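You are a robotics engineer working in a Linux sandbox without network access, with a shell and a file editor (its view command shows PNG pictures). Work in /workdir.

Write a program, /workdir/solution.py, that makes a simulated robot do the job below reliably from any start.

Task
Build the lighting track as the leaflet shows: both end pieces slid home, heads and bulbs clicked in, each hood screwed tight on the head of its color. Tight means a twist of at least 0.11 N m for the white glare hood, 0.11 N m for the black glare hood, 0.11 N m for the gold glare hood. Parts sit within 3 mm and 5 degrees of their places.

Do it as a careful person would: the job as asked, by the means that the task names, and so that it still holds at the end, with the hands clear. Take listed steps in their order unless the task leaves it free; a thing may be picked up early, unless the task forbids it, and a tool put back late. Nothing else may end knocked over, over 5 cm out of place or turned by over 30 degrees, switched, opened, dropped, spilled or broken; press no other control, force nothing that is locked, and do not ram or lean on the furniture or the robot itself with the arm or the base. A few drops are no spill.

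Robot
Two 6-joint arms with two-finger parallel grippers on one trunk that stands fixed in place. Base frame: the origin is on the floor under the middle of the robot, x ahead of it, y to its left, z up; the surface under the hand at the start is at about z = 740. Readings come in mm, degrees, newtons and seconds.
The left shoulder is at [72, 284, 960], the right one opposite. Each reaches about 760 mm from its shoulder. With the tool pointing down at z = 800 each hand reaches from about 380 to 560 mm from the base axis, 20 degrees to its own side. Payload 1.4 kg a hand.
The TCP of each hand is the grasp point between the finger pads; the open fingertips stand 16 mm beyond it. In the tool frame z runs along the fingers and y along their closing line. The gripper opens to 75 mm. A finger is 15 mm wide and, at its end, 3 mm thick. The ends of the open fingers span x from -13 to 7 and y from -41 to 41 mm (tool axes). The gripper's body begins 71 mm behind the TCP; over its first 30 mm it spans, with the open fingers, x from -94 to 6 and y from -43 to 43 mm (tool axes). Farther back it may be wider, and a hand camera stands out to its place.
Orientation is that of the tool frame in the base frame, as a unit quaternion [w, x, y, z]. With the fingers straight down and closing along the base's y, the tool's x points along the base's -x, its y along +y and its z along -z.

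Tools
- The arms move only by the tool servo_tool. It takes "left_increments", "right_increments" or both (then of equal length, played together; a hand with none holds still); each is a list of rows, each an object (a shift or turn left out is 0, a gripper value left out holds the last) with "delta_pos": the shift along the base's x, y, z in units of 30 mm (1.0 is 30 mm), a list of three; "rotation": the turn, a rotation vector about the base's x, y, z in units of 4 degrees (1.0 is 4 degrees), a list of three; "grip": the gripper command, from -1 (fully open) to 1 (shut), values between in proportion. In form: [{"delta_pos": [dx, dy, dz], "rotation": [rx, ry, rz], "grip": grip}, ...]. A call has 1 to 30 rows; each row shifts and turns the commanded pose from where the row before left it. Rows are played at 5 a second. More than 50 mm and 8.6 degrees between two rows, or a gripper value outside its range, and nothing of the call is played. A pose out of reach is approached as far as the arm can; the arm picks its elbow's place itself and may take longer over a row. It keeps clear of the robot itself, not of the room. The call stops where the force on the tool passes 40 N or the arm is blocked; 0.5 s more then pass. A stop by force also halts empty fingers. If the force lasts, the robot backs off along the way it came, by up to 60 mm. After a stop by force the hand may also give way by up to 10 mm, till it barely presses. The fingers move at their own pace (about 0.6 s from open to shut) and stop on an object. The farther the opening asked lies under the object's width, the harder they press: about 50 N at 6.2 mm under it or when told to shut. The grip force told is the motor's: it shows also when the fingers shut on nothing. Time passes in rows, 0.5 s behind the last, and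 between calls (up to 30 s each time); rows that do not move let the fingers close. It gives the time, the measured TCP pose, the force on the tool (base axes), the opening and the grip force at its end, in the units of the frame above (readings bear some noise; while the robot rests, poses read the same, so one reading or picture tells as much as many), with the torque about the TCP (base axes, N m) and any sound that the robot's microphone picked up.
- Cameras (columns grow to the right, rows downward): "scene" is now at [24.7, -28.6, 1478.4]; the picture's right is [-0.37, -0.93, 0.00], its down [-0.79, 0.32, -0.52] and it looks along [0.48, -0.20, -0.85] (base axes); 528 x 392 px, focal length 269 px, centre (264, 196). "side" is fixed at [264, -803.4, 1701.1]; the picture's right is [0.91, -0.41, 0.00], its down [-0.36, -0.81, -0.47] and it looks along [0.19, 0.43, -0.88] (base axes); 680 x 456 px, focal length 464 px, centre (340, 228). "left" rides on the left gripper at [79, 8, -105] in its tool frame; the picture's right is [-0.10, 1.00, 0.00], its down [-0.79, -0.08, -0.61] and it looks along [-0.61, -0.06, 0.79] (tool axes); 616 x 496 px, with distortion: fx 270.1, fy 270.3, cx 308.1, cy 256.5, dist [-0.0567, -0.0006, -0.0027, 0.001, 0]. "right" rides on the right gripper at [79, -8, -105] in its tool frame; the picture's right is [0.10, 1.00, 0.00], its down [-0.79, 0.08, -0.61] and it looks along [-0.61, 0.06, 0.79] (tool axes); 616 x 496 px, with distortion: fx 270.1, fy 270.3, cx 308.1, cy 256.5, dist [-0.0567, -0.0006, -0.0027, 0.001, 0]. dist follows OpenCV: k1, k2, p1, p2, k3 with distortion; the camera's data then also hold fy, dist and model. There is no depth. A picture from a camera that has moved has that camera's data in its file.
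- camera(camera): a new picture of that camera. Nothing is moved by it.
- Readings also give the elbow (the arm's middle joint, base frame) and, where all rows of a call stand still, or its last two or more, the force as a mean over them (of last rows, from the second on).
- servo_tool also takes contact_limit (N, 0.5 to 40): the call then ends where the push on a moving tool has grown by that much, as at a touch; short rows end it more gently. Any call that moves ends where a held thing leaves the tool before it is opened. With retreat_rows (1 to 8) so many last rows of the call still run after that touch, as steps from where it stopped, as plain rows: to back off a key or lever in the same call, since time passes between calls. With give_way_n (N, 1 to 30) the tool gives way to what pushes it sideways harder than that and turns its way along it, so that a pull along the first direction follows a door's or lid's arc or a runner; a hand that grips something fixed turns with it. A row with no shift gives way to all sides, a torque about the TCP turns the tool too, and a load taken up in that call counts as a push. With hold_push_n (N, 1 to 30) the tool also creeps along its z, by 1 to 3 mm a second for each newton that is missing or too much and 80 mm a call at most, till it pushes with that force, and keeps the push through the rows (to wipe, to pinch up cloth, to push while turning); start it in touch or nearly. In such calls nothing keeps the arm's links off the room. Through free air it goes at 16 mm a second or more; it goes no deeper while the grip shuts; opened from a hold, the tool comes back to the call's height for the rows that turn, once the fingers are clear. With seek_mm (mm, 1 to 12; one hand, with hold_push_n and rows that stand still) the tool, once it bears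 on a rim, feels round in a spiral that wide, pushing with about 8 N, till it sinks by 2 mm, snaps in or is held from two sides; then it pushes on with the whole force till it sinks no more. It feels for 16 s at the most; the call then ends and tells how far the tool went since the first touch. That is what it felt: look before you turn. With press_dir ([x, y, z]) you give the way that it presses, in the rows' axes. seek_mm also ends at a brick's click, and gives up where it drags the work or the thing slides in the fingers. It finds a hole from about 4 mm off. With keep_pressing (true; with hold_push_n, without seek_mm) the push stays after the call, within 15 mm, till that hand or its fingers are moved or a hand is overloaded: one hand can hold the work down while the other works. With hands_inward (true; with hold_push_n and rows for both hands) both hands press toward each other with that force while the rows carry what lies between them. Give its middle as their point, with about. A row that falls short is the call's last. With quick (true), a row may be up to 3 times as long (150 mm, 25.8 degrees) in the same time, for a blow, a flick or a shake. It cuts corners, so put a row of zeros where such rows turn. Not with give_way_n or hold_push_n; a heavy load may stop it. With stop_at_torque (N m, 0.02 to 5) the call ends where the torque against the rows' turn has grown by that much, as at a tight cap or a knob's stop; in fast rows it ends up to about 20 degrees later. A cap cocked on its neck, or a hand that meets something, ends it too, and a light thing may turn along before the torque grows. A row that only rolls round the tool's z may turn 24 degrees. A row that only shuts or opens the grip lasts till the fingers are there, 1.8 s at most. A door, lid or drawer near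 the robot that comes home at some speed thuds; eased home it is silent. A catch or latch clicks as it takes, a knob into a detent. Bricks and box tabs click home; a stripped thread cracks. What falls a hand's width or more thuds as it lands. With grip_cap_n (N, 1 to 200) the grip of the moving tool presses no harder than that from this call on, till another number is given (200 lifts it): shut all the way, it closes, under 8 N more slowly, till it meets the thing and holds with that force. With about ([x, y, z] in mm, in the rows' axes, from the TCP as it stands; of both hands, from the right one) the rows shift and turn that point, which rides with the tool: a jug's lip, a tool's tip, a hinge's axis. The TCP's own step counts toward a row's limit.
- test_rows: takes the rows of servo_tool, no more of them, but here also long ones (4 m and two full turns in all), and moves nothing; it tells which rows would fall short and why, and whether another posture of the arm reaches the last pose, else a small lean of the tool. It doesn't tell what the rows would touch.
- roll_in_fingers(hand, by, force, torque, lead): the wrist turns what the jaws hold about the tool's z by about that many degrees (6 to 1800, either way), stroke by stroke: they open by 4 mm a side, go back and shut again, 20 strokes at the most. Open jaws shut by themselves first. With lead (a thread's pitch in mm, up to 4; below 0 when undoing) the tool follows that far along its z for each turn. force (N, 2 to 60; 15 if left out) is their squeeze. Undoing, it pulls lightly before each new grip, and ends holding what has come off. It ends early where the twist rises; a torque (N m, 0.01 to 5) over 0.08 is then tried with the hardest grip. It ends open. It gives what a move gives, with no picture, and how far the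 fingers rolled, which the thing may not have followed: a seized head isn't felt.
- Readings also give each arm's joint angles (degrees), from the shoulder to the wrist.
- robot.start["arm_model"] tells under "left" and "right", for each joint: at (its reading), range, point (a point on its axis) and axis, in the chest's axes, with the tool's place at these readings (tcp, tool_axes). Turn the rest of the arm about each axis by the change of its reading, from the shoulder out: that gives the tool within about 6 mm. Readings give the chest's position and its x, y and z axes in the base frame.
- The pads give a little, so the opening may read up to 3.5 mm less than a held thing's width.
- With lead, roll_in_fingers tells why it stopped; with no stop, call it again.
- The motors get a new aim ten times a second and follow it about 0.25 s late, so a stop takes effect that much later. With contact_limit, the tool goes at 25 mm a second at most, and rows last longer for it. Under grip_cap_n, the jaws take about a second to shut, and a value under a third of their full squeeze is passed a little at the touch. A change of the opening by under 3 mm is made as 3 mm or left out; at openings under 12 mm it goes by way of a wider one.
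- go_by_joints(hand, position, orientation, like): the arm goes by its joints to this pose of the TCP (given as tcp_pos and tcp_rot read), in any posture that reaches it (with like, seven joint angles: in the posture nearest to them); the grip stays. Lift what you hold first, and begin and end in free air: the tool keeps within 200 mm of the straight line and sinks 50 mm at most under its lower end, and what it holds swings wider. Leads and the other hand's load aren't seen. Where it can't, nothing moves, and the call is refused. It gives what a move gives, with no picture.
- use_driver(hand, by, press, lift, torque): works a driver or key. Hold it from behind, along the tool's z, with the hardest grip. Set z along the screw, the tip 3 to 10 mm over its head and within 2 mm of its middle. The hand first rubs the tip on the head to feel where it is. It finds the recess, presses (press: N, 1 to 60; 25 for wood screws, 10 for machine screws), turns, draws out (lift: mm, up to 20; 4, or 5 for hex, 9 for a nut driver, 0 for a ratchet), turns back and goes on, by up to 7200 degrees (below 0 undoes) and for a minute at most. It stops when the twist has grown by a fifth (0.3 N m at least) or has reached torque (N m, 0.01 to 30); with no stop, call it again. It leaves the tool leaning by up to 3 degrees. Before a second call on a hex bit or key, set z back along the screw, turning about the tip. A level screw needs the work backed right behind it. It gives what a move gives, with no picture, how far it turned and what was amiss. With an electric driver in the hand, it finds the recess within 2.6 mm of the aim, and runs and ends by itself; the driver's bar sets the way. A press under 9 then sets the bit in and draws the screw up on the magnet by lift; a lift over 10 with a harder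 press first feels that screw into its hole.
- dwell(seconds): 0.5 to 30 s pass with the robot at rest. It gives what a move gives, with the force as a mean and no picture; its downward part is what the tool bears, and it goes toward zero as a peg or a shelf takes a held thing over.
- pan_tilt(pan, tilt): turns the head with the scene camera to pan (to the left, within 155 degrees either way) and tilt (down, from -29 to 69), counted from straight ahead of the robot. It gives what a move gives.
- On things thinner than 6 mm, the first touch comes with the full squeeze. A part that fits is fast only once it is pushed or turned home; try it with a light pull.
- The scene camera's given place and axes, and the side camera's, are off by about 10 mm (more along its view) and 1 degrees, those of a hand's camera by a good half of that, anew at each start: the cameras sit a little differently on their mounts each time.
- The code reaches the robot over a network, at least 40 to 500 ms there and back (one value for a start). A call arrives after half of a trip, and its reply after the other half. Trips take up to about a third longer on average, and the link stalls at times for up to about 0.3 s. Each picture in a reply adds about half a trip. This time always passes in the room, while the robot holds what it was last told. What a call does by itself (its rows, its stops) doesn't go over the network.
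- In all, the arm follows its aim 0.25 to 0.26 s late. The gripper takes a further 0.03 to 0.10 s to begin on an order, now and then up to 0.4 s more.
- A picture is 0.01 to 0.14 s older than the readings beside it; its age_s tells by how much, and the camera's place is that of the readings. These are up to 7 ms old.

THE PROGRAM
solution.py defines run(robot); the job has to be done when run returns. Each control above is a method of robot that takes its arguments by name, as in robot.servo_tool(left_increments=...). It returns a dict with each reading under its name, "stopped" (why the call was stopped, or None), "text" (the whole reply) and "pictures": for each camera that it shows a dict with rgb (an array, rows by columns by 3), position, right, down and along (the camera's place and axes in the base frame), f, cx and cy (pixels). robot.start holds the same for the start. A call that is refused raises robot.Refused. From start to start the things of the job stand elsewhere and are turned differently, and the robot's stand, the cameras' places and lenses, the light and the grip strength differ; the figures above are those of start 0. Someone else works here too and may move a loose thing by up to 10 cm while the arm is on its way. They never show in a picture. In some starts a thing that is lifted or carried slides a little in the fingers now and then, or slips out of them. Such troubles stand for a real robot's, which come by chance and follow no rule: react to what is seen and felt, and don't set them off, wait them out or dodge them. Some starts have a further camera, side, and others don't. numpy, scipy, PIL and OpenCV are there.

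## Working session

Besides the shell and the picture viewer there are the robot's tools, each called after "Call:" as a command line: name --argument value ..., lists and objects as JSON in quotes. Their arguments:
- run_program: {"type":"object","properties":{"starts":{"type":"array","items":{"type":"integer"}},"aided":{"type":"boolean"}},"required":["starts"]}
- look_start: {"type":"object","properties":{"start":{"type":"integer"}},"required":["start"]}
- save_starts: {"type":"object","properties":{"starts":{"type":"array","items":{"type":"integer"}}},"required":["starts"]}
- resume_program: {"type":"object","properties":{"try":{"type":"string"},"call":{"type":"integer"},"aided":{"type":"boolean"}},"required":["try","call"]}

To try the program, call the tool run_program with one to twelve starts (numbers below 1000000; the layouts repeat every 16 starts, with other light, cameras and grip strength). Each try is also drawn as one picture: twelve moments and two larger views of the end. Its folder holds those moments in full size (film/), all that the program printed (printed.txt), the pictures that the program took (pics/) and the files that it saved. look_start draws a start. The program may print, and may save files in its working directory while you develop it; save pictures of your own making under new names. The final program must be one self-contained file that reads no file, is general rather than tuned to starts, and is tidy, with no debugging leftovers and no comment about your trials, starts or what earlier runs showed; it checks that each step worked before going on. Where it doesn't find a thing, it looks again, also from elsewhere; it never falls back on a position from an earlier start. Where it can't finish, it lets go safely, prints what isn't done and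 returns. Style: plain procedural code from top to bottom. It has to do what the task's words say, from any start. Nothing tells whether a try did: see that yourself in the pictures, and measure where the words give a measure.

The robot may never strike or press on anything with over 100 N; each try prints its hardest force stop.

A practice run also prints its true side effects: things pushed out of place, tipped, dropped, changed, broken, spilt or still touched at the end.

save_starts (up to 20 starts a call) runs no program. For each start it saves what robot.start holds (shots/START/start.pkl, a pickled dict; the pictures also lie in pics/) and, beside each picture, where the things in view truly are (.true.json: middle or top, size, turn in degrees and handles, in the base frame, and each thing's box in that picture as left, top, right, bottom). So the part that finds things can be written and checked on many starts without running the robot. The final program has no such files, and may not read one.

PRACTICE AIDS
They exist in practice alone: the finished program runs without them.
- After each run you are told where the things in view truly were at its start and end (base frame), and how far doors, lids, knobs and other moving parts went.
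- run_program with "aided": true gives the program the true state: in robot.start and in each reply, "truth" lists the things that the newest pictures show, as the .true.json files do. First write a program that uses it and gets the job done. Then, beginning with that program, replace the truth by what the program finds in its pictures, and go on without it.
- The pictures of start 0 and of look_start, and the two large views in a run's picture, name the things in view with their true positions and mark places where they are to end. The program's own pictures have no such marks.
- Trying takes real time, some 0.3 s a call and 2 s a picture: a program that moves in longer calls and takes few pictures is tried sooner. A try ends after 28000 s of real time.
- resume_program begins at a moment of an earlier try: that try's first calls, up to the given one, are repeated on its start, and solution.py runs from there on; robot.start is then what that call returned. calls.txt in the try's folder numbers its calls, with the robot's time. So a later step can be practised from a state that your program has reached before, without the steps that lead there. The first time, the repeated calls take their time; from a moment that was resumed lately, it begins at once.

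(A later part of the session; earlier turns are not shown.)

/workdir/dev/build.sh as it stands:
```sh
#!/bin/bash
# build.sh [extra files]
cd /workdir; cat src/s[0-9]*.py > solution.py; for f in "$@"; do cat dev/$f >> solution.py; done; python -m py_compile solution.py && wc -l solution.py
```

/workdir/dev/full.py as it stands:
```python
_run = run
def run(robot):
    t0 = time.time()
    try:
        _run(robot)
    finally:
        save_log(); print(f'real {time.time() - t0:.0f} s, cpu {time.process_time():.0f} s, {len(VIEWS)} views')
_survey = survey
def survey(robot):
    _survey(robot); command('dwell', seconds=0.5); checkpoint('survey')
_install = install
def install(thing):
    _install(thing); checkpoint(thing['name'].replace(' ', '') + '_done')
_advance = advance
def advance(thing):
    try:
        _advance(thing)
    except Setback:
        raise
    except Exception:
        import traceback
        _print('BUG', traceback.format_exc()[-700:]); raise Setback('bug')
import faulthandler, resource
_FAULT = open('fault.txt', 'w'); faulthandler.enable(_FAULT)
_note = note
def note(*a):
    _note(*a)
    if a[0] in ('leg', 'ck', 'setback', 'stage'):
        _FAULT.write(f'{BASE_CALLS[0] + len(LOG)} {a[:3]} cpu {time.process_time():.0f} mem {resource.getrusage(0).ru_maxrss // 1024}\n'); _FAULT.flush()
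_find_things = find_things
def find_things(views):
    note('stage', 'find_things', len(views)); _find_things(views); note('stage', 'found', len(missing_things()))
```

```bash
cd /workdir; cat src/s10_fitting.py
```

```text
# ---------------------------------------------------------------- fitting
# Here tool is always the pose of the tool that puts the held part home.

ON_BOARD = np.array([0, 0, -5.0])   # keeps an end piece down while it slides
SLIDES = [(0, 2), (0, 1.2), (1.8, 2.2), (-1.8, 2.2), (0, 3), (3.2, 2), (-3.2, 2)]   # aside, dip of the nose
TAPS = [(0, 0, 0), (0, 0, 0), (1.2, 0, 0), (-1.2, 0, 0), (0, 1.3, 0), (0, -1.3, 0), (0, 0, 4), (0, 0, -4)]   # along, across, turned
TIGHT = 0.27     # the twist (N m) that a hood is given: the 0.11 asked for, and a margin for the reading
THREAD = 1100.0  # a hood goes on by about this angle


def way_left(hand, tool):
    """Where the tool stands, counted from the given pose."""
    return between(tool, loaded_tool(hand))[:3]


def relax(hand):
    """Stops bearing on the work, so that the hand does not spring when it opens."""
    bear(hand, shift(0, 0, -0.5) @ loaded_tool(hand), NO_FORCE)


def sliding_stance(thing, tool, short, aside=0.0, dip=2.0):
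    """The tool's pose with an end piece on the board, so far short of home; its nose dips to clear the track's lip."""
    ahead = forward(thing)
    across = np.cross(UP, ahead)
    mouth = apply(THINGS['track']['T'], [0, -np.sign(ahead[1]) * TRACK_HALF, BOARD_TOP])
    return offset(aside * across - short * ahead - UP) @ turned_about(mouth, across * dip * min(1, short / 8)) @ tool


def slide(hand, thing, tool, forces, least, *manner):
    """Pushes an end piece along the board with each of the forces, steering as it goes. Gives how far short of home it is then."""
    ahead, trim = forward(thing), np.zeros(6)
    for force in forces:
        stance = sliding_stance(thing, tool, max(-way_left(hand, tool) @ ahead - 6, least), *manner)
        bear(hand, nudged(stance, trim), ON_BOARD + force * ahead)
        miss = between(stance, loaded_tool(hand)) * np.r_[abs(np.cross(UP, ahead)), 1, 1, 1]
        trim = np.clip(trim - 0.5 * miss, -3, 3) * bool(manner)
        note('slide', force, between(tool, loaded_tool(hand)))
    return -way_left(hand, tool) @ ahead


def enter_track(hand, thing, home, tool):
    """Sets an end piece on the board and slides its tongue into the track. Gives the tool's pose, aimed anew if need be."""
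    for manner in SLIDES:
        aimed = hang_at(hand, shift(0, 0, 3.5) @ sliding_stance(thing, tool, 19, *manner))
        bear(hand, shift(0, 0, -4.5) @ aimed, NO_FORCE)
        note('land', manner, between(tool, loaded_tool(hand)))
        if slide(hand, thing, tool, (2, 3, 4, 5, 7), 6, *manner) < RIM[thing['kind']] - 3.5:
            return tool
        bear(hand, shift(0, 0, 2) @ sliding_stance(thing, tool, 22), NO_FORCE)
        move_straight(hand, offset(way_in(thing)[0]) @ tool, 5)
        tool = aim(hand, home)
    raise Setback(f'the {thing["name"]} does not enter the track')


def enter_from_above(hand, thing, home, tool):
    """Sets the part down lightly at one spot after another until it sinks in. Gives the tool's pose, aimed anew if need be."""
    rim = RIM[thing['kind']]
    for x, y, yaw in TAPS:
        aimed = hang_at(hand, home @ shift(x, y, rim + 1.5) @ rz(yaw) @ inverse(home) @ tool)
        bear(hand, shift(0, 0, -3.5) @ aimed, NO_FORCE)
        bear(hand, shift(0, 0, -5) @ aimed, [0, 0, -5])
        note('tap', way_left(hand, tool))
        if thing['kind'] == 'head' and rim - 3 < way_left(hand, tool)[2] < rim - 0.8:   # its tongue is a tight fit
            bear(hand, shift(0, 0, -7) @ aimed, [0, 0, -9])
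            note('tap2', way_left(hand, tool))
        if way_left(hand, tool)[2] < rim - (2.5 if thing['kind'] == 'head' else 3.2):
            return tool
        bear(hand, shift(0, 0, 8) @ aimed, NO_FORCE)
        tool = aim(hand, home)
    raise Setback(f'the {thing["name"]} does not go in')


def press_down(hand, tool, most):
    """Presses the held part down, harder as long as it resists, up to the most force. Tells whether it clicked."""
    trim, force, height = np.zeros(6), 3, way_left(hand, tool)[2]
    while force <= most and 'snap' not in ARM[hand]['heard']:
        bear(hand, shift(0, 0, max(height - 3, -1)) @ nudged(tool, trim), [0, 0, -force])
        miss = between(tool, loaded_tool(hand))
        note('press', force, miss, ARM[hand]['heard'])
        if length(miss[:2]) > 6 or miss[2] < -6:
            break
        force += 0 if height - miss[2] > 2 else 3
        trim, height = np.clip(trim - 0.5 * miss * [1, 1, 0, 1, 1, 1], -4, 4), miss[2]
    return 'snap' in ARM[hand]['heard']


def holds_fast(hand):
    """Tries the held part with a light pull."""
    relax(hand)
    start = tool_of(hand)
    bear(hand, shift(0, 0, 4) @ start, [0, 0, 3])
    return way_left(hand, start)[2] < 2.5


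def stroke_range(hand, thing, stance):
    """The angles about a hood's axis between which the hand can turn it, keeping clear of the joints' limits if it may."""
    angles = np.arange(-150, 151, 5.0)
    tools = stance(angles)
    margin, spare = joint_margin(joints_for(hand, tools)), room(tools, hand_points(hand, OPEN), obstacles_for(hand, thing))
    for least, enough in ((11, 70), (6, 25)):
        blocked = angles[(margin < least) | (spare < 4)]
        low, high = max([*blocked[blocked < 0], -155]) + 5, min([*blocked[blocked > 0], 155]) - 5
        if high - low >= enough:
            low = max(low, min(-75, high - 150))
            return low, min(high, low + 150)
    raise Setback(f'there is no room to turn the {thing["name"]}')


def screw(hand, thing, tool):
    """Turns a hood on stroke by stroke, in small steps toward the end. Tells whether it got tight."""
    arm = ARM[hand]
    axis = place(tool @ arm['hold'])
    sweep = length((place(arm_frames(hand, joints_of(hand))[3]) - axis)[:2])
    pace = np.clip(np.degrees(8 / sweep), 2, 7)

    def stance(angle):
        return shift(0, 0, 2.5) @ turned_about(axis, np.multiply.outer(angle, UP)) @ tool

    def arc(start, end):
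        swing = abs(np.diff(joints_for(hand, stance(np.linspace(start, end, 9)))[:, :5], axis=0)).max() * 8
        return stance(np.linspace(start, end, int(max(abs(end - start) / pace, swing / 4.5)) + 2))

    low, high = stroke_range(hand, thing, stance)
    thing['T'] = tool_of(hand) @ arm['hold']
    arm.update(load=None, hold=None)
    angle, twists, most = 0.0, [0.1, 0.1], thing['turned'] + THREAD + 400
    while thing['turned'] < most:
        if angle <= low or 'pop' in arm['heard']:
            relax(hand)
            if 'pop' in arm['heard']:   # the head has come loose
                arm['heard'] = ''
                press_down(hand, shift(0, 0, -2.5) @ stance(angle), 30)
                relax(hand)
            set_grip(hand, OPEN)
            play(hand, joints_for(hand, arc(angle, high)[1:]))
            settle(hand, stance(high), 1.5)
            set_grip(hand, 0)
            angle = high
        if not 52 < width_of(hand) < 62:
            raise Setback(f'the {thing["name"]} is not between the fingers')
        idle = np.median(twists[:25])
        step = 2.5 if max(twists[-2:]) > idle + 0.1 else 8 if thing['turned'] > THREAD - 120 else 40
        end = max(angle - step, low)
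        twists.append(bear_along(hand, arc(angle, end), [0, 0, -4])[hand + '_ft_torque'][2])
        thing['turned'], angle = thing['turned'] + angle - end, end
        note('twist', thing['turned'], twists[-1], between(stance(angle), tool_of(hand)))
        if twists[-1] > idle + TIGHT:
            bear(hand, shift(0, 0, -2.5) @ stance(angle + 2.5), [0, 0, -10])
            return True
    return False


def fit(hand, thing):
    """Takes the held part home, lets go and looks whether it sits as it should."""
    kind, resumed = thing['kind'], entered(thing)
    if resumed:
        home = nearest_home(thing)
        tool = aim(hand, home)
    else:
        back_off(hand)
        check_hold(hand)
        home, tool = line_up(hand, thing)
        thing['turned'] = 0.0
    ARM[hand]['heard'] = ''
    if not resumed:
        mark(thing, 'lined', hand=hand, home=home, tool=tool)
        tool = (enter_track if kind in END_PIECES else enter_from_above)(hand, thing, home, tool)
    if kind in END_PIECES:
        fast = slide(hand, thing, tool, (10, 14, 18, 22, 10, 3), 0) < 7
        aside = way_left(hand, tool) * abs(np.cross(UP, forward(thing)))
        slide(hand, thing, offset(aside) @ tool, (3,), 0)   # so that the hand does not spring sideways when it opens
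    elif kind == 'hood':
        press_down(hand, tool, 21 if thing['turned'] else 6)
        if way_left(hand, tool)[2] > 10:
            raise Setback(f'the {thing["name"]} does not come down to its thread')
        if not resumed and angle_between(tool[:3, 2], np.negative(UP)) > 22:
            return take_anew(hand, thing)
        fast = screw(hand, thing, tool)
    else:
        fast = press_down(hand, tool, 30) or holds_fast(hand)
        if not fast and not resumed:
            raise Setback(f'the {thing["name"]} does not click in')
    if kind not in END_PIECES:
        relax(hand)
    let_go(hand)
    if not (sits_home(look(hand), thing) and fast):
        raise Setback(f'the {thing["name"]} is not fast in its place')
    thing.update(T=home_of(thing), fitted=True)


def take_anew(hand, thing):
    """Leaves a hood standing on its thread, so that it can be taken again with the hand more upright."""
    relax(hand)
    let_go(hand)
    thing.update(T=shift(0, 0, 4.5) @ home_of(thing), shunned=0.0)


def sits_home(view, thing, least=0.4):
    """Corrects the pose of a part at its place from a close view. Tells whether it is home."""
    home, seen, back = nearest_home(thing), local_shift(view, thing), -forward(thing)
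    starts = [seen @ offset(short * back) @ home for short in np.arange(0, RIM[thing['kind']], 3)]
    fits = [fit_edges(view, thing['model'], T, T, spring(3, 3, 3, 3, 3, 3), known_things(thing), (5, 4, 3, 2, 2)) for T in starts]
    best = max(fits, key=lambda fit: fit['support'] - 0.004 * length(between(starts[0], fit['T'])[:3]))
    miss = between(starts[0], best['T'])
    note('seat', best['support'], best['count'], miss)
    if best['support'] < least:
        lose(thing)
        return False
    thing['T'] = inverse(seen) @ best['T']
    return miss[:3] @ back < 1.8 and length(miss[:3]) < 3 and length(miss[3:]) < 4.5 and abs(miss[5]) < 3
```

```bash
cd /workdir; cat src/s03_vision.py src/s04_calibration.py
```

```text
# ---------------------------------------------------------------- pictures
# A thing is a dict with its name, kind, colour, model and pose T (None while it is not found).

THINGS = {}
TABLE_COLOUR = {}   # for each camera
TONES = ('white', 'black', 'gold', 'wood', 'table')


def known_things(*left_out):
    return [t for t in THINGS.values() if t['T'] is not None and not any(t is o for o in left_out)]


def project(view, points):
    """Pixels and depths of points."""
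    X = (np.asarray(points, float) - place(view['T'])) @ view['T'][:3, :3]
    return view['centre'] + view['f'] * X[..., :2] / np.maximum(X[..., 2:], 1), X[..., 2]


def ray(view, pixels):
    xy = (np.asarray(pixels, float) - view['centre']) / view['f']
    return unit(np.concatenate([xy, np.ones(xy.shape[:-1] + (1,))], -1) @ view['T'][:3, :3].T)


def on_level(view, pixels, z):
    r = ray(view, pixels)
    return place(view['T']) + r * ((z - view['T'][2, 3]) / np.minimum(r[..., 2], -0.01))[..., None]


def sample(image, pixels):
    h, w = image.shape[:2]
    u = np.clip(np.round(pixels), 0, [w - 1, h - 1]).astype(int)
    return image[u[..., 1], u[..., 0]]


def in_sight(view, points):
    pixels, depth = project(view, points)
    return (depth > 20) & sample(view['clear'], pixels)


def ramp(x, low, high):
    return np.clip(2 * (x - low) / (high - low) - 1, -1, 1)


def sort_tones(view):
    """How well each pixel suits each tone, from -100 to 100; colours count against the table's."""
    image = cv2.GaussianBlur(view['rgb'].astype(np.float32), (0, 0), 0.9) + 3
    colour = np.log(np.dstack([image[..., 0] / image[..., 1], image[..., 1] / image[..., 2], image.mean(2)]))
    if view['camera'] not in TABLE_COLOUR:
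        spots = np.stack(grid(np.arange(220, 800, 8), np.arange(-700, 700, 8), TABLE), -1)
        seen = sample(colour, project(view, spots[in_sight(view, spots)])[0])
        ruddy = seen[:, 0] - seen[:, 1]
        TABLE_COLOUR[view['camera']] = np.median(seen[ruddy > np.percentile(ruddy, 85) - 0.12], 0).astype(np.float32)
    red, yellow, light = np.moveaxis(colour - TABLE_COLOUR[view['camera']], -1, 0)
    plain = ramp(yellow, 0.2, 0.13)
    grey = np.minimum(ramp(red, -0.08, -0.16), plain)
    tones = [np.minimum(grey, ramp(light, -0.8, -0.3)),
             np.maximum(np.minimum(grey, ramp(light, 0, -0.4)), np.minimum(ramp(light, -0.9, -1.4), ramp(yellow, 0.5, 0.3))),
             ramp(yellow, 0.42, 0.62),
             np.minimum(ramp(yellow, 0.09, 0.16), ramp(yellow, 0.65, 0.5)),
             np.minimum(np.minimum(-grey, plain), ramp(light, -1.4, -0.9))]
    view['tones'] = {name: (100 * t).astype(np.int8) for name, t in zip(TONES, tones)}


def make_view(picture, camera):
    """A picture without lens distortion, with the camera's pose as the robot gives it."""
    rgb, f = np.ascontiguousarray(picture['rgb']), picture['f']
    centre = np.array([picture['cx'], picture['cy']]) - 0.5
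    inside = np.ones(rgb.shape[:2], np.uint8)
    if picture.get('dist') is not None:
        lens = np.array([[f, 0, centre[0]], [0, picture['fy'], centre[1]], [0, 0, 1]])
        centre = centre + [30, 25]
        straight = np.array([[f, 0, centre[0]], [0, f, centre[1]], [0, 0, 1]])
        maps = cv2.initUndistortRectifyMap(lens, np.array(picture['dist'], float), None, straight,
                                           (rgb.shape[1] + 60, rgb.shape[0] + 50), cv2.CV_32FC1)
        rgb = cv2.remap(rgb, *maps, cv2.INTER_CUBIC, borderMode=cv2.BORDER_REPLICATE)
        inside = cv2.remap(inside, *maps, cv2.INTER_NEAREST)
    inside = cv2.erode(inside, np.ones((7, 7), np.uint8), borderValue=0) > 0
    axes = Rotation.from_matrix(np.c_[picture['right'], picture['down'], picture['along']]).as_matrix()
    return dict(camera=camera, rgb=rgb, f=f, centre=centre, inside=inside, clear=inside, T=pose(axes, picture['position']))


def polygon(view, corners):
    """The picture of a convex body, cut off close to the camera; None if it lies behind."""
    pixels, depth = project(view, corners)
    depth = depth - 12
    if depth.min() > 0:
        return pixels
    if depth.max() <= 0:
        return None
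    i, j = grid(np.nonzero(depth > 0)[0], np.nonzero(depth <= 0)[0])
    cuts = corners[i] + (corners[j] - corners[i]) * (depth[i] / (depth[i] - depth[j]))[:, None]
    return project(view, np.vstack([corners[depth > 0], cuts]))[0]


def paint(canvas, view, shape, T, inks, origin=0.0, scale=1.0):
    """Paints a model's solids from back to front, each tone with its ink."""
    eye = (place(view['T']) - place(T)) @ T[:3, :3]
    solids = sorted(shape['solids'], key=lambda s: -abs((s['hull'][0, 2] + s['hull'][-1, 2]) / 2 - eye[2]))
    patches = [(s['hull'], s['tone']) for s in solids]
    patches += [(m['edges'][:, :3], m['tone']) for m in shape['marks'] if m['facing'] * (eye[2] - m['edges'][0, 2]) > 0]
    for corners, tone in patches:
        pixels = polygon(view, apply(T, corners))
        if pixels is not None:
            points = np.round(((pixels - origin + 0.5) * scale - 0.5) * 16).astype(np.int32)
            cv2.fillConvexPoly(canvas, cv2.convexHull(points), inks[tone], cv2.LINE_8, 4)


def mask_gripper(view):
    covered = np.zeros(view['inside'].shape, np.uint8)
    paint(covered, view, gripper_model(view['width']), view['tool'], {'black': 1})
    view['clear'] = view['inside'] & (cv2.dilate(covered, np.ones((7, 7), np.uint8)) == 0)


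def evidence(view, others):
    """For each tone, how far each pixel speaks for a thing of that tone that is not one of the others."""
    explained = np.zeros(view['clear'].shape, bool)
    for tone in TONES[:4]:
        inks = {t: int(t in (tone, 'any') or (t, tone) == ('white', 'black')) for t in (*TONES, 'any')}
        covered = np.zeros(explained.shape, np.uint8)
        for other in others:
            if any(inks[s['tone']] for s in other['model']['solids']):
                paint(covered, view, other['model'], other['T'], inks)
        explained |= (cv2.dilate(covered, np.ones((5, 5), np.uint8)) > 0) & (view['tones'][tone] > -30)
    return {tone: np.where(explained, np.float32(-0.15), view['tones'][tone] * np.float32(0.01)) * view['clear']
            for tone in TONES[:4]}


def match(view, maps, shape, poses, reach, detail=45):
    """Swings each pose about the camera by up to reach pixels to suit the picture; gives them best first, with scores."""
    tones = sorted({s['tone'] for s in [*shape['solids'], *shape['marks']]} - {'any'})
    inks = {t: tuple(float(t == name) for name in tones) for t in (*tones, 'any')}
    size = np.array(view['clear'].shape[::-1])
    pixels = project(view, apply(poses, shape['hull']))[0].reshape(-1, 2)
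    low, high = np.clip(pixels.min(0) - 1, -reach, size), np.clip(pixels.max(0) + 1, 0, size + reach)
    step = max(1, int(round((high - low).max() / detail)))
    slide, low = int(np.ceil(reach / step)), np.floor(low).astype(int)
    cells = np.maximum(np.ceil((high - low) / step).astype(int), 2)
    move = np.float32([[1, 0, slide * step - low[0]], [0, 1, slide * step - low[1]]])
    field = np.dstack([cv2.resize(cv2.warpAffine(maps[t], move, tuple((cells + 2 * slide) * step), flags=cv2.INTER_NEAREST),
                                  tuple(cells + 2 * slide), interpolation=cv2.INTER_AREA) for t in tones])
    found, scores = [], []
    for T in poses:
        canvas = np.zeros((2 * cells[1], 2 * cells[0], len(tones)), np.float32)
        paint(canvas, view, shape, T, inks, low, 2 / step)
        table = cv2.matchTemplate(field, cv2.resize(canvas, tuple(cells), interpolation=cv2.INTER_AREA), cv2.TM_CCORR)
        _, score, _, where = cv2.minMaxLoc(table)
        middle = (low + high) / 2
        target = middle + (np.array(where) - slide) * step
        eye = offset(place(view['T']))
        swing = np.degrees(np.cross(ray(view, middle), ray(view, target)))
        found.append(nudged(eye, np.r_[0, 0, 0, swing]) @ inverse(eye) @ T)
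        scores.append(score * step ** 2)
    order = np.argsort(scores)[::-1]
    return np.array(found)[order], np.array(scores)[order]


def edge_points(view, points, directions):
    """Pixels and picture normals of edge points; those seen end-on are left out."""
    pixels, depth = project(view, points)
    along = project(view, points + 0.5 * directions)[0] - pixels
    keep = length(along) * depth / view['f'] > 0.12
    return dict(X=points[keep], pixels=pixels[keep], depth=depth[keep], normal=unit(along[keep])[:, ::-1] * [1, -1])


def visible_edges(view, shape, T, others):
    eye = apply(inverse(T), place(view['T']))
    points, directions = outline(shape, eye)
    X = apply(T, points)
    keep = np.nonzero(in_sight(view, X))[0]
    if len(keep):
        keep = keep[~hidden(shape, eye, points[keep])]
    for other in others:
        back = inverse(other['T'])
        sight = place(other['T']) - place(view['T'])
        aside = length(np.cross(sight, unit(place(T) - place(view['T']))))
        if len(keep) and aside < other['model']['radius'] + shape['radius']:
            keep = keep[~hidden(other['model'], apply(back, place(view['T'])), apply(back, X[keep]), 0.3)]
    return edge_points(view, X[keep], directions[keep] @ T[:3, :3].T)


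def search_edges(view, edges, reach):
    """For each edge point, the way in pixels to the likeliest edge across it, and that edge's weight."""
    if 'smooth' not in view:
        view['smooth'] = cv2.GaussianBlur(view['rgb'].astype(np.float32), (0, 0), 0.7)
    steps = np.arange(-np.ceil(reach) - 2, np.ceil(reach) + 2.1, 0.5)
    normal = edges['normal']
    profile = 0
    for aside in (-1.3, 0, 1.3):
        line = (edges['pixels'] + aside * normal[:, ::-1] * [-1, 1])[:, None] + steps[:, None] * normal[:, None]
        profile = profile + cv2.remap(view['smooth'], line.astype(np.float32), None, cv2.INTER_LINEAR,
                                      borderMode=cv2.BORDER_REPLICATE) / 3
    slope = length(profile[:, 2:] - profile[:, :-2])
    steps, middle = steps[2:-2], slope[:, 1:-1]
    strength = middle * np.clip(np.sqrt(90 / (profile[:, 2:-2].mean(2) + 10)), 0.8, 1.6)
    peak = (middle >= slope[:, :-2]) & (middle > slope[:, 2:]) & (strength > 3.5)
    score = peak * np.minimum(strength, 25) ** 0.7 * np.exp(-0.5 * (steps / (0.6 * reach)) ** 2)
    i, j = np.arange(len(score)), score.argmax(1)
    a, b, c = slope[i, j], slope[i, j + 1], slope[i, j + 2]
    weight = (score[i, j] > 0) * np.clip(strength[i, j] / 14, 0, 1) ** 2
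    return np.where(weight > 0, steps[j] + 0.25 * (a - c) / np.minimum(a - 2 * b + c, -1e-6), 0), weight


def edge_equations(view, edges, reach, origin):
    """Normal equations for a nudge about origin that lays the edges on the picture's, and how many lie on it now."""
    if not len(edges['X']):
        return np.zeros((6, 6)), np.zeros(6), np.zeros(3)
    miss, weight = search_edges(view, edges, reach)
    off = abs(miss) / np.maximum(0.9, 0.8 * view['f'] / edges['depth'])
    hits = np.array([np.sqrt(weight) @ (off < 1), len(miss), np.sqrt(weight) @ np.exp(-3 * off ** 2)])
    weight = weight / (1 + (miss / (0.25 * reach + 0.1)) ** 2) ** 2 * np.minimum(1, view['f'] / edges['depth'])
    xy, normal = (edges['pixels'] - view['centre']) / view['f'], edges['normal']
    pull = (np.c_[normal, -(normal * xy).sum(1)] * (view['f'] / edges['depth'])[:, None]) @ view['T'][:3, :3].T
    J = np.c_[pull, np.radians(np.cross(edges['X'] - origin, pull))]
    return J.T @ (J * weight[:, None]), J.T @ (weight * miss), hits


def fit_edges(view, shape, T, prior, stiffness, others, reaches=(6, 4, 3, 2, 2)):
    """Lays the model's edges on the picture, held towards the prior pose with the given 6x6 stiffness."""
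    for reach in reaches:
        H, b, hits = edge_equations(view, visible_edges(view, shape, T, others), reach, place(T))
        T = nudged(T, np.linalg.solve(H + stiffness, b - stiffness @ between(prior, T)))
    return dict(T=T, info=H, support=hits[0] / max(hits[1], 1), closeness=hits[2] / max(hits[1], 1), count=hits[1])


def fit_jointly(views, shape, T, stiffness, others, reaches=(7, 5, 3, 2, 2)):
    """Like fit_edges for several views, each of which may see the thing a little off, as its camera's pose is."""
    slack, prior, local = spring(1.5, 1.5, 1.5, 0.4, 0.4, 0.4), T, [T] * len(views)
    for reach in reaches:
        terms = [edge_equations(v, visible_edges(v, shape, L, others), reach, place(L)) for v, L in zip(views, local)]
        H, b, hits = (np.array(column) for column in zip(*terms))
        b = b[..., None] + H @ between(T, np.array(local))[..., None]
        give = np.linalg.inv(H + slack)
        info = (slack @ give @ H).sum(0)
        step = np.linalg.solve(info + stiffness, (slack @ give @ b).sum(0)[:, 0] - stiffness @ between(prior, T))
        local = nudged(T, (give @ (b + slack @ step[:, None]))[..., 0])
        T = nudged(T, step)
    return dict(T=T, info=info, local=local, support=hits[:, 0].sum() / max(hits[:, 1].sum(), 1), count=hits[:, 1].sum())


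def spring(*spreads):
    """Stiffness for given spreads: three in mm, then three in degrees."""
    return np.diag(1 / np.square(spreads, dtype=float))


def agreement(view, maps, shape, T):
    """The summed evidence under the model's picture, and the number of pixels that tell."""
    inks = {t: i + 1 for i, t in enumerate(TONES[:4])}
    canvas = np.zeros(view['clear'].shape, np.uint8)
    paint(canvas, view, shape, T, {**inks, 'any': 0})
    values = np.concatenate([maps[t][canvas == inks[t]] for t in inks])
    return np.array([values.sum(), (abs(values) > 0.2).sum(), len(values)])


# ---------------------------------------------------------------- calibration

ERROR_SPREAD = np.r_[20, 20, 10, 1.5, 1.5, 2, [3.0] * 6, 0.4 * SAG + 1e-3, [5.0] * 3, [0.35] * 3]
ARM = {h: dict(errors=np.zeros(24), covariance=np.diag(ERROR_SPREAD ** 2), sightings=[], fingers=None) for h in HANDS}
FINGER_EDGES = ([(6.5, 2.93, 13), (6.45, 7.45, -12), (6.6, 10.09, -19), (6.75, 23.6, -52)],
                [(-6.5, 0.1, 13), (-19.3, 0.1, -2), (-47.6, 2.06, -33)])


def true_camera(hand, q, errors):
    return true_tool(hand, q, errors) @ camera_mount(hand, errors)


def pose_view(view):
    """Gives a hand's view the pose that the arm's calibration tells."""
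    hand = view['camera']
    view['tool'] = true_tool(hand, view['q'], ARM[hand]['errors'])
    view['T'] = view['tool'] @ camera_mount(hand, ARM[hand]['errors'])
    mask_gripper(view)


def fit_fingers(view):
    """Finds where the camera sits on the hand from the outline of the open fingers."""
    hand = view['camera']
    lines = [(line_edge(a, b, UP, UP, step=2), s, s * (1 - 2 * k)) for k, edge in enumerate(FINGER_EDGES)
             for a, b in zip(edge, edge[1:]) for s in (1, -1)]
    points = np.vstack([(e[:, :3] + [0, view['width'] / 2, 0]) * [1, s, 1] for e, s, _ in lines])
    directions = np.vstack([e[:, 3:6] * [1, s, 1] * outward for e, s, outward in lines])
    nominal = camera_mount(hand, np.zeros(24))
    local = {**view, 'T': nominal}
    red = cv2.GaussianBlur(np.log(view['rgb'][..., 0] + np.float32(10)), (0, 0), 1.4)
    rise = np.dstack([cv2.Sobel(red, -1, 1, 0), cv2.Sobel(red, -1, 0, 1)]) / 8
    edges = edge_points(local, points[::2], directions[::2])
    moves = np.stack(grid(*[np.arange(-14, 14.1, 1.0)] * 3), -1)
    contrast = (sample(rise, project(local, edges['X'] - moves[:, None])[0]) * edges['normal']).sum(-1)
    local['T'] = offset(moves[np.clip(contrast, 0, 0.08).mean(1).argmax()]) @ nominal
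    stiffness = spring(*ERROR_SPREAD[18:])
    for reach in (4, 3, 2, 2, 1.5):
        H, b, hits = edge_equations(local, edge_points(local, points, directions), reach, place(local['T']))
        local['T'] = nudged(local['T'], np.linalg.solve(H + stiffness, -b - stiffness @ between(nominal, local['T'])))
    best = ARM[hand]['fingers']
    if hits[0] / hits[1] > (best['support'] if best else 0.5):
        ARM[hand]['fingers'] = dict(support=hits[0] / hits[1], step=between(nominal, local['T']),
                                    weight=whitener(H, [0.25] * 3 + [0.05] * 3))


def whitener(info, floor):
    """Weights for a pose measured with the given information, and never better than the floor."""
    covariance = np.linalg.inv(info + 1e-6 * np.eye(6)) + np.diag(np.square(floor))
    return np.linalg.inv(np.linalg.cholesky(covariance))


def solve_arm(hand):
    arm, track = ARM[hand], THINGS['track']['T']

    def misfit(errors):
        terms = [errors / ERROR_SPREAD]
        if arm['fingers']:
            terms.append(arm['fingers']['weight'] @ (errors[18:] - arm['fingers']['step']))
        if arm['sightings']:
            q, camera, seen, weight = (np.array(column) for column in zip(*arm['sightings']))
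            expected = camera @ inverse(true_camera(hand, q, errors)) @ track
            terms.append((weight @ between(seen, expected)[..., None]).ravel())
        return np.concatenate(terms)

    result = least_squares(misfit, arm['errors'], x_scale=ERROR_SPREAD, loss='soft_l1', f_scale=3)
    arm['errors'], arm['covariance'] = result.x, np.linalg.inv(result.jac.T @ result.jac)


def camera_spread(hand, q):
    """Covariance of the camera's pose at the joint angles q, as the calibration stands."""
    arm = ARM[hand]
    moved = true_camera(hand, q[..., None, :], arm['errors'] + np.diag(ERROR_SPREAD) * 0.01)
    J = between(true_camera(hand, q, arm['errors'])[..., None, :, :], moved) / (0.01 * ERROR_SPREAD[:, None])
    return np.swapaxes(J, -1, -2) @ arm['covariance'] @ J + np.diag([0.5] * 3 + [0.02] * 3)


def sight_track(view):
    """Finds the track in a hand's view and adds that to the arm's calibration."""
    hand, track = view['camera'], THINGS['track']
    spread = camera_spread(hand, view['q'])
    cameras = nudged(view['T'], RANDOM.multivariate_normal(np.zeros(6), 1.5 * spread, 60))
    poses = view['T'] @ inverse(cameras) @ track['T']
    middles = project(view, place(poses))[0]
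    reach = min(3 * middles.std(0).max() + 4, 70)
    maps = evidence(view, [])
    for shrink in (0.5, 0.25, 0.12):
        best = match(view, maps, track['model'], poses, reach, detail=110)[0][:4]
        cameras = nudged(view['T'], RANDOM.multivariate_normal(np.zeros(6), shrink ** 2 * spread, (12, 4)))
        poses, reach = np.concatenate([best, (view['T'] @ inverse(cameras) @ best).reshape(-1, 4, 4)]), reach * 0.5 + 2
    fits = [fit_edges(view, track['model'], T, T, spring(15, 15, 15, 3, 3, 3), [], (8, 6, 4, 3, 2, 2)) for T in best]
    fit = max(fits, key=lambda f: f['support'])
    if fit['support'] > 0.5 and fit['count'] > 120:
        ARM[hand]['sightings'].append((view['q'], view['T'], fit['T'], whitener(0.3 * fit['info'], [0.7] * 3 + [0.1] * 3)))
        solve_arm(hand)
        pose_view(view)
        return True
    return False


def find_track(view):
    """Finds the track on its board in the head camera's picture."""
    track = THINGS['track']
    x, y = np.meshgrid(np.arange(150, 900, 5.0), np.arange(-900, 900, 5.0))
    pixels = project(view, np.dstack([x, y, 0 * x + TABLE + 20]))[0].astype(np.float32)
    maps = evidence(view, [])
    above = np.dstack([cv2.remap(m, pixels, None, cv2.INTER_LINEAR)
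                       for m in (maps['wood'], np.maximum(maps['white'], maps['black']), view['tones']['table'] * np.float32(0.01))])
    candidates = []
    for yaw in range(-45, 46, 3):
        u, v = np.meshgrid(np.arange(-300, 301, 5.0), np.arange(-300, 301, 5.0))
        local = abs(apply(rz(-yaw), np.dstack([u, v, 0 * u])))
        rail, board, margin = ((local[..., 0] < a) & (local[..., 1] < b) for a, b in ((18, TRACK_HALF), (37.5, 280), (52, 295)))
        kernel = np.dstack([board & ~rail, 2 * rail, margin & ~board]).astype(np.float32)
        score = sum(cv2.filter2D(above[..., k], -1, kernel[..., k], borderType=cv2.BORDER_CONSTANT) for k in range(3))
        i = np.unravel_index(score.argmax(), score.shape)
        candidates.append((score[i] / kernel.sum(), x[i], y[i], yaw))
    score, x, y, yaw = max(candidates)
    if score < 0.25:
        return False
    T = shift(x, y, TABLE) @ rz(yaw)
    track['T'] = fit_edges(view, track['model'], T, T, spring(8, 8, 0.01, 0.01, 0.01, 2), [], (2, 2, 1.5))['T']
    return True
```

```bash
cd /workdir; cat src/s06_survey.py src/s07_finding.py; cat dev/e13.py
```

```text
# ---------------------------------------------------------------- survey

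SCENE = {}


def add_things():
    names = [('track', 'track', 'white'), ('leaflet', 'leaflet', 'white'), ('head block', 'head block', 'wood'),
             ('bulb block', 'bulb block', 'wood'), ('power feed', 'feed', 'white'), ('end cap', 'cap', 'white')]
    for i, colour in enumerate(COLOURS):
        names += [(f'{colour} head', 'head', colour), (f'bulb {i + 1}', 'bulb', 'white'), (f'{colour} hood', 'hood', colour)]
    for name, kind, colour in names:
        THINGS[name] = dict(name=name, kind=kind, colour=colour, model=make_model(kind, colour), T=None,
                            fitted=False, shunned=0.0, cleared=0, turned=0.0, lain=[])
    track = THINGS['track']
    THINGS['power feed'].update(base=track, seat=shift(0, TRACK_HALF + 20.2, 25) @ rz(-90))
    THINGS['end cap'].update(base=track, seat=shift(0, -TRACK_HALF - 3.1, 25) @ rz(-90))
    for i, colour in enumerate(COLOURS):
        head = THINGS[f'{colour} head']
        head.update(base=track, seat=shift(0, (1 - i) * SLOT_PITCH, TRACK_TOP + 34) @ rz(90))
        THINGS[f'bulb {i + 1}'].update(base=head, seat=shift(0, 0, 39))
        THINGS[f'{colour} hood'].update(base=head, seat=shift(0, 0, 60.3))


def find_table(view):
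    """The outline of the table top, from the head camera's picture."""
    x, y = np.meshgrid(np.arange(150, 1200, 10.0), np.arange(-1200, 1200, 10.0))
    spots = np.dstack([x, y, 0 * x + TABLE])
    top = (sample(view['tones']['table'], project(view, spots)[0]) > 0) & in_sight(view, spots)
    _, labels, stats, _ = cv2.connectedComponentsWithStats(cv2.erode(top.astype(np.uint8), np.ones((3, 3), np.uint8)))
    top = labels == 1 + stats[1:, cv2.CC_STAT_AREA].argmax()
    SCENE['table'] = ConvexHull(np.c_[x[top], y[top]]).equations


def table_margin(points):
    """How far inside the table's outline points lie."""
    return -(points[..., :2] @ SCENE['table'][:, :2].T + SCENE['table'][:, 2]).max(-1) + 10


def over_table(view, z, margin):
    """The pixels that look at the level z at least the margin inside the table's outline."""
    h, w = view['clear'].shape
    pixels = np.dstack(np.meshgrid(np.arange(1.5, w, 4), np.arange(1.5, h, 4)))
    inside = table_margin(on_level(view, pixels, z)) > margin
    return cv2.resize(inside.astype(np.uint8), (w, h), interpolation=cv2.INTER_NEAREST) > 0


def find_leaflet(views):
    """Finds the leaflet, which stands behind the track, by its pale outline against the table."""
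    leaflet = THINGS['leaflet']
    rough = leaflet['T'] is None
    T = offset(place(THINGS['track']['T']) + [330, 0, 133]) @ rz(-90) @ rx(64) if rough else leaflet['T']
    edges = np.r_[np.stack(grid(np.linspace(-200, 200, 15), -148, 0, 0, -1, 0), -1),
                  np.stack(grid(-210, np.linspace(-138, 60, 9), 0, -1, 0, 0), -1),
                  np.stack(grid(210, np.linspace(-138, 60, 9), 0, 1, 0, 0), -1)]
    views = sorted(views, key=lambda view: -in_sight(view, apply(T, edges[:, :3])).sum() / length(place(view['T']) - place(T)))[:6]
    for step in (14, 7, 3) if rough else (7, 3):
        x, y, yaw = grid(*[np.arange(-10, 11) * step] * 2, np.arange(-8, 9) * step / 3)
        poses = offset(place(T)) @ shift(x, y, 0) @ rz(yaw) @ offset(-place(T)) @ T
        contrast = sum(side * sample(view['tones']['table'] * view['clear'], project(view, apply(poses, edges[:, :3] + side * step * edges[:, 3:]))[0]).sum(1)
                       for view in views for side in (1, -1))
        T = poses[contrast.argmax()]
    leaflet['T'] = T


def viewpoints(hand):
    """Many joint poses at which the hand hangs well above the table, with the camera's poses."""
    count, s = 6000, SIDE[hand]
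    swing = RANDOM.uniform(-75, 70, count)
    lean = RANDOM.uniform(0, 360, count)
    tools = (offset(shoulder(hand) * [1, 1, 0]) @ rz(s * swing) @ shift(RANDOM.uniform(230, 560, count), 0, RANDOM.uniform(880, 1010, count))
             @ rz(lean) @ ry(RANDOM.uniform(0, 45, count)) @ rz(RANDOM.uniform(-110, 110, count) - lean) @ DOWN)
    q = joints_for(hand, tools)
    q = q[(joint_margin(q) > 9) & (q[:, 2] > 42) & (place(tools)[:, 0] > 240)]
    q = q[arm_room(hand, q).min(1) >= FAR]
    return q, true_camera(hand, q, ARM[hand]['errors'])


def sight_quality(hand, cameras, points):
    """How well each camera pose shows each point, from 0 to 1."""
    blank = dict(SCENE['lens', hand], T=camera_mount(hand, ARM[hand]['errors']), tool=np.eye(4), width=OPEN)
    mask_gripper(blank)
    blank.update(T=np.eye(4), clear=cv2.erode(blank['clear'].astype(np.uint8), np.ones((41, 41), np.uint8)) > 0)
    local = apply(inverse(cameras), points)
    distance = length(local)
    steep = (place(cameras)[:, None, 2] - points[:, 2]) / distance
    return in_sight(blank, local) * np.clip((700 - distance) / 350, 0, 1) * np.clip((steep - 0.3) / 0.4, 0, 1)


def journey_cost(hand, q):
    return abs(q - joints_of(hand)).max(-1) / 100 + 0.6 * ARM[hand]['parked']


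def calibrate(hand):
    """Looks at the track from the poses that tell most about the arm's errors. Gives the views."""
    track = THINGS['track']
    q, cameras = viewpoints(hand)
    line = apply(track['T'], np.stack(grid(0, np.arange(-270, 271, 30), 20), -1))
    sight = sight_quality(hand, cameras, line).mean(1)
    good = np.argsort(sight)[::-1][:max(40, min(500, (sight > 0.55 * sight.max()).sum()))]
    q, sight, views = q[good], sight[good], []
    for _ in range(12):
        known = len(ARM[hand]['sightings'])
        if known >= 7:
            break
        news = np.linalg.slogdet(camera_spread(hand, q))[1] if known else 0
        pick = np.argmax(0.5 * news + (4 if known else 12) * sight - 0.7 * journey_cost(hand, q))
        goal, q, sight = q[pick], np.delete(q, pick, 0), np.delete(sight, pick)
        try:
            travel(hand, goal)
        except Setback:
            continue
        view = look(hand)
        if known < 3:
            fit_fingers(view)
            solve_arm(hand)
            pose_view(view)
        sight_track(view)
        views.append(view)
    if len(ARM[hand]['sightings']) < 3:
        raise Setback(f'the {hand} camera does not find the track')
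    for view in views:
        pose_view(view)
    return views


def table_cells():
    cells = np.stack(grid(np.arange(190, 850, 30.0), np.arange(-1000, 1000, 30.0), TABLE + 20), -1)
    reach = np.minimum(*(length((cells - shoulder(hand))[:, :2]) for hand in HANDS))
    return cells[(table_margin(cells) > -30) & (reach < 780)]


def coverage(view, cells):
    return sight_quality(view['camera'], view['T'][None], cells)[0]


def look_further(cells, weights, seen):
    """Takes the view that best shows the weighted cells that are not yet well seen. Gives it in a list."""
    options = []
    for hand in HANDS:
        if not ARM[hand]['load']:
            q, cameras = viewpoints(hand)
            gain = np.maximum(sight_quality(hand, cameras[:800], cells) - seen, 0) @ weights
            worth = gain / (2 + journey_cost(hand, q[:800]))
            options.append((worth.max(), hand, q[worth.argmax()]))
    _, hand, goal = max(options, key=lambda option: option[0])
    try:
        if width_of(hand) < OPEN - 3:
            set_grip(hand, OPEN)
        travel(hand, goal)
    except Setback:
        return []
    return [look(hand)]


def begin(robot):
    ROBOT.update(robot=robot, reading=robot.start)
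    add_things()
    for hand in HANDS:
        ARM[hand].update(lag=np.zeros(6), force=NO_FORCE, load=None, hold=None, parked=False, heard='')
        lens = make_view(command('camera', camera=hand)['pictures'][hand], hand)
        SCENE['lens', hand] = {key: lens[key] for key in ('f', 'centre', 'inside')}
    for hand in sorted(HANDS, key=lambda h: -SIDE[h] * place(tool_of(h))[1]):
        park(hand)
    for pan in (0, 25, -25):
        view = look_from_head(pan)
        if find_track(view):
            find_table(view)
            find_leaflet([view])
            return view
    raise Setback('the track is not to be seen')


# ---------------------------------------------------------------- finding the loose things

RESTS = {   # the ways a thing may lie, the usual one first
    'head block': [rx(0)], 'bulb block': [rx(0)],
    'feed': [rx(0), rx(180), rx(90), rx(-90), ry(-90)],
    'cap': [rx(0), rx(180), rx(90), rx(-90), ry(90)],
    'head': [rx(74), rx(92) @ rz(90), rx(180), rx(58), rx(90), rx(108), rx(75) @ rz(90)],
    'bulb': [rx(0), rx(66.6), rx(180)],
    'hood': [rx(0), rx(90), rx(180)]}
STEADY_RESTS = {'feed': 5, 'cap': 5, 'head': 2, 'bulb': 2, 'hood': 2}   # so many of them serve for setting a part down
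ROUND = ('bulb', 'hood')
END_PIECES = ('feed', 'cap')


def alike_turns(kind, step=15):
    """The turns that leave a thing of this kind looking the same."""
    return rz(np.arange(0, 360, step if kind in ROUND else 180 if kind == 'head' else 360))


def resting(thing, turns):
    """The turned poses, set down on the table at the origin."""
    return shift(0, 0, TABLE - apply(turns, thing['model']['hull'])[..., 2].min(-1)) @ turns


def levelled(thing, T):
    """The pose set exactly on the table, if it is all but one of the thing's firm rests."""
    for rest in RESTS[thing['kind']][:2 if thing['kind'] == 'head' else None]:
        ups = rest[2, :3] @ alike_turns(thing['kind'], 1)[:, :3, :3]
        up = T[:3, :3] @ ups[angle_between(ups, T[2, :3]).argmin()]
        flat = nudged(T, np.r_[0, 0, 0, np.degrees(np.cross(up, UP))])
        drop = apply(flat, thing['model']['hull'])[:, 2].min() - TABLE
        if angle_between(up, UP) < 4 and abs(drop) < 4:
            return shift(0, 0, -drop) @ flat
    return T


def loose_evidence(view, others):
    """Evidence for things on the table; what lies beyond its edges tells nothing."""
    if 'zone' not in view:
        top = cv2.erode(((view['tones']['table'] > 50) & view['clear'] & over_table(view, TABLE, -40)).astype(np.uint8), np.ones((5, 5)))
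        view['zone'] = np.zeros_like(top)
        if top.any():
            cv2.fillConvexPoly(view['zone'], cv2.convexHull(cv2.findNonZero(top)), 1)
    maps = {tone: np.where(view['zone'], m, np.minimum(m, 0)) for tone, m in evidence(view, others).items()}
    maps['any'] = np.maximum.reduce([np.maximum(m, 0) for m in maps.values()])
    return maps


def blobs(views, maps, tone):
    """Places just over the table that show the tone from most sides, the plainest first."""
    x, y = np.meshgrid(np.arange(150, 950, 5.0), np.arange(-1000, 1000, 5.0))
    spots = np.dstack([x, y, 0 * x + TABLE + 18])
    votes, weights = 0, 0.05
    for view, view_maps in zip(views, maps):
        weight = in_sight(view, spots) * (300 / np.maximum(length(spots - place(view['T'])), 300)) ** 3
        votes = votes + weight * np.maximum(sample(view_maps[tone], project(view, spots)[0]), 0)
        weights = weights + weight
    votes = cv2.GaussianBlur(votes / weights * (table_margin(spots) > -15), (0, 0), 1.6)
    peaks = (votes > 0.25) & (votes == cv2.dilate(votes, np.ones((11, 11), np.uint8)))
    return spots[peaks][np.argsort(-votes[peaks])]


def best_views(views, spot, radius, others, count):
    """The indices of the views that show the spot's surroundings best."""
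    ball = spot + radius * np.stack(grid((-1, 0, 1), (-1, 0, 1), (-0.3, 0.4)), -1) * 0.7
    marks = []
    for view in views:
        eye = place(view['T'])
        free = in_sight(view, ball)
        for other in others:
            if free.any() and length(place(other['T']) - spot) < other['model']['radius'] + 150:
                free &= ~hidden(other['model'], apply(inverse(other['T']), eye), apply(inverse(other['T']), ball)) | (ball[:, 2] < spot[2])
        marks.append(free.mean() ** 3 * (eye[2] - spot[2]) / max(length(eye - spot), 220) ** 2)
    return [i for i in np.argsort(marks)[::-1][:count] if marks[i] > 0.12 * max(marks)]


def match_level(views, maps, shape, poses, cell, slide):
    """Slides the model along the table from each pose, by up to slide cells, against all views at once.

    Gives the poses found, best first, the area that each explains, and its share of the model's area.
    """
    tones = sorted({s['tone'] for s in [*shape['solids'], *shape['marks']]})
    inks = {t: tuple(float(t == name) for name in tones) for t in tones}
    middle, half = place(poses).mean(0), int(shape['radius'] / cell + 30 / cell + 2)
    span = np.arange(-half - slide, half + slide + 1) * cell
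    spots = middle + np.dstack([*np.meshgrid(span, -span), np.zeros((len(span),) * 2)])
    size, spectra, areas = [fft.next_fast_len(len(span), True)] * 2, 0, 0
    for view, view_maps in zip(views, maps):
        eye, pixels = place(view['T']), project(view, spots)[0].astype(np.float32)
        from_above = dict(T=offset(eye) @ rx(180), f=(eye - middle)[2] / cell, centre=half + (eye - middle)[:2] * [1, -1] / cell)
        field = np.array([cv2.remap(view_maps[t], pixels, None, cv2.INTER_LINEAR) for t in tones])
        stencils = np.zeros((len(poses), len(tones), 2 * half + 1, 2 * half + 1), np.float32)
        for stencil, T in zip(stencils, poses):
            canvas = np.zeros((4 * half + 2, 4 * half + 2, len(tones)), np.float32)
            paint(canvas, from_above, shape, T, inks, 0, 2)
            stencil[:] = np.atleast_3d(cv2.resize(canvas, stencil.shape[1:], interpolation=cv2.INTER_AREA)).transpose(2, 0, 1)
        spectra = spectra + (fft.rfft2(field, size) * fft.rfft2(stencils, size).conj()).sum(1)
        areas = areas + stencils.sum((1, 2, 3))
    tables = fft.irfft2(spectra, size)[:, :2 * slide + 1, :2 * slide + 1].reshape(len(poses), -1)
    v, u = np.divmod(tables.argmax(1), 2 * slide + 1)
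    scores = tables.max(1)
    order = np.argsort(-scores)
    found = shift((u - slide) * cell, (slide - v) * cell, 0) @ poses
    return found[order], scores[order] * cell ** 2 / len(views), (scores / np.maximum(areas, 1))[order]


def guesses(views, maps, thing, spot):
    """Rough poses of the thing near the spot, as pairs of a score and a pose."""
    shape, found = thing['model'], []
    for k, rest in enumerate(RESTS[thing['kind']]):
        upright = thing['kind'] in ROUND and abs(rest[2, 2]) > 0.99
        turns = rz(np.arange(0, 180 if 'block' in thing['kind'] else 360, 360 if upright else 15.0)) @ rest
        poses, scores, shares = match_level(views[:3], maps[:3], shape, offset(spot * [1, 1, 0]) @ resting(thing, turns),
                                            shape['radius'] / 12, 11)
        apart = angle_between(poses[:, :3, 0], poses[0, :3, 0]) > 60
        found += [(scores[i] * (0.9 if k else 1), poses[i]) for i in {0, apart.argmax()} if shares[i] > 0.3]
    found.sort(key=lambda guess: -guess[0])
    return [guess for guess in found[:4] if guess[0] > 0.8 * found[0][0]]


def judge(views, maps, thing, T, others):
    """Fits the thing to the views from the pose T on, and tells how well it then suits them."""
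    fit = fit_jointly(views, thing['model'], T, spring(8, 8, 8, 8, 8, 8), others)
    total, telling, _ = np.sum([agreement(view, m, thing['model'], L) * (length(place(view['T']) - place(T)) / view['f']) ** 2
                                for view, m, L in zip(views, maps, fit['local'])], 0)
    lowest = apply(fit['T'], thing['model']['hull'])[:, 2].min() - TABLE
    fit.update(purity=total / max(telling, 1), score=max(total, 0) / len(views) * fit['support'] ** 2)
    if thing['kind'] in END_PIECES and fit['T'][2, 2] < -0.9:   # they look much the same upside down, but seldom lie so
        fit['score'] *= 0.7
    apart = all(gap(t['model'], apply(inverse(t['T']), place(fit['T']))) > -5 for t in others if t['kind'] != 'leaflet')
    fit['good'] = fit['support'] > 0.42 and fit['purity'] > 0.5 and -6 < lowest < 45 and fit['count'] > 25 and apart
    return fit


def refine(views, maps, thing, T, others):
    """The best fit from a rough pose; the thing may lean on something or stand on it."""
    shape = thing['model']
    fits = [judge(views, maps, thing, T, others)]
    if fits[0]['support'] < 0.7:
        for size in (1, 0.6, 0.3):
            steps = RANDOM.normal(0, size, (24, 6)) * [0, 0, 7, 8, 8, 8] * ([1, 1, 0, 0, 0, 1] if 'block' in thing['kind'] else 1)
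            poses = nudged(T, np.vstack([np.zeros(6), steps]))
            poses[:, 2, 3] += np.maximum(TABLE - 1 - apply(poses, shape['hull'])[..., 2].min(-1), 0)
            T = match_level(views, maps, shape, poses, min(shape['radius'] / 20, 4), 6)[0][0]
        fits.append(judge(views, maps, thing, T, others))
    return max(fits, key=lambda fit: (fit['good'], fit['score']))


def find_things(views):
    """Looks in the views for all loose things that have no pose, the largest first."""
    for tone in ('wood', 'gold', 'black', 'white'):
        trials = {}
        while True:
            wanted = {t['kind']: t for t in THINGS.values() if t['T'] is None and t['colour'] == tone and t['kind'] in RESTS}
            if not wanted:
                break
            others = known_things()
            maps = [loose_evidence(view, others) for view in views]
            queue = []
            for spot in blobs(views, maps, tone)[:14]:
                for kind, thing in wanted.items():
                    chosen = best_views(views, spot, min(thing['model']['radius'], 100), others, 4)
                    sight = [views[i] for i in chosen], [maps[i] for i in chosen], thing
                    if chosen and (kind, *spot) not in trials:
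                        trials[(kind, *spot)] = dict(guesses=guesses(*sight, spot))
                    if chosen and trials[(kind, *spot)]['guesses']:
                        queue.append((trials[(kind, *spot)], sight))
            best = None
            for trial, sight in sorted(queue, key=lambda entry: -entry[0]['guesses'][0][0]):
                if best and trial['guesses'][0][0] < 0.8 * best[2]:
                    break
                if 'fit' not in trial:
                    trial['fit'] = max((refine(*sight, T, others) for _, T in trial['guesses']), key=lambda fit: (fit['good'], fit['score']))
                if trial['fit']['good'] and (not best or trial['fit']['score'] > best[0]['score']):
                    best = trial['fit'], sight[2], trial['guesses'][0][0]
            if not best:
                break
            best[1].update(T=levelled(best[1], best[0]['T']), shunned=0.0)
            trials = {key: trial for key, trial in trials.items() if length(np.array(key[1:]) - place(best[0]['T'])) > 70 + best[1]['model']['radius']}


def missing_things():
    return [t for t in THINGS.values() if t['T'] is None and t['kind'] in RESTS]


def search(views):
    """Looks further around, with the given views to begin with, until every loose thing is found."""
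    views, cells = list(views), table_cells()
    weights = 0.3 + sum(4 * np.exp(-0.5 * (length(cells - t['last']) / 100) ** 2) for t in missing_things() if 'last' in t) + 0 * cells[:, 0]
    for attempt in range(8):
        if views:
            find_things(views)
        if not missing_things():
            return
        if attempt % 3 == 1:
            for hand in HANDS:
                park(hand)
            overview = look_from_head()
            for tone in {t['colour'] for t in missing_things()}:
                for spot in blobs([overview], [loose_evidence(overview, known_things())], tone)[:8]:
                    weights = weights + 6 * np.exp(-0.5 * (length(cells - spot) / 40) ** 2)
        for _ in range(2):
            seen = np.max([0 * weights] + [coverage(view, cells) for view in views[-8:] if attempt > 3] + [coverage(view, cells) for view in views if attempt <= 3], 0)
            views += look_further(cells, weights, seen)
def run(robot):
    restore(robot, '/workdir/runs/029_start37/ck_blackhead_done.pkl')
    try:
        for name in STEPS[4:5]: install(THINGS[name])
    finally:
        save_log()
        for n in NOTES:
            if n[1] in ('leg', 'hold', 'drag', 'reach', 'inspect', 'setback'): _print(n[0], *[np.round(x, 1) if isinstance(x, (float, np.ndarray)) else x for x in n[1:]])
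```

```bash
cd /workdir; dev/build.sh devlog.py full.py
```

```text
2447 solution.py
```

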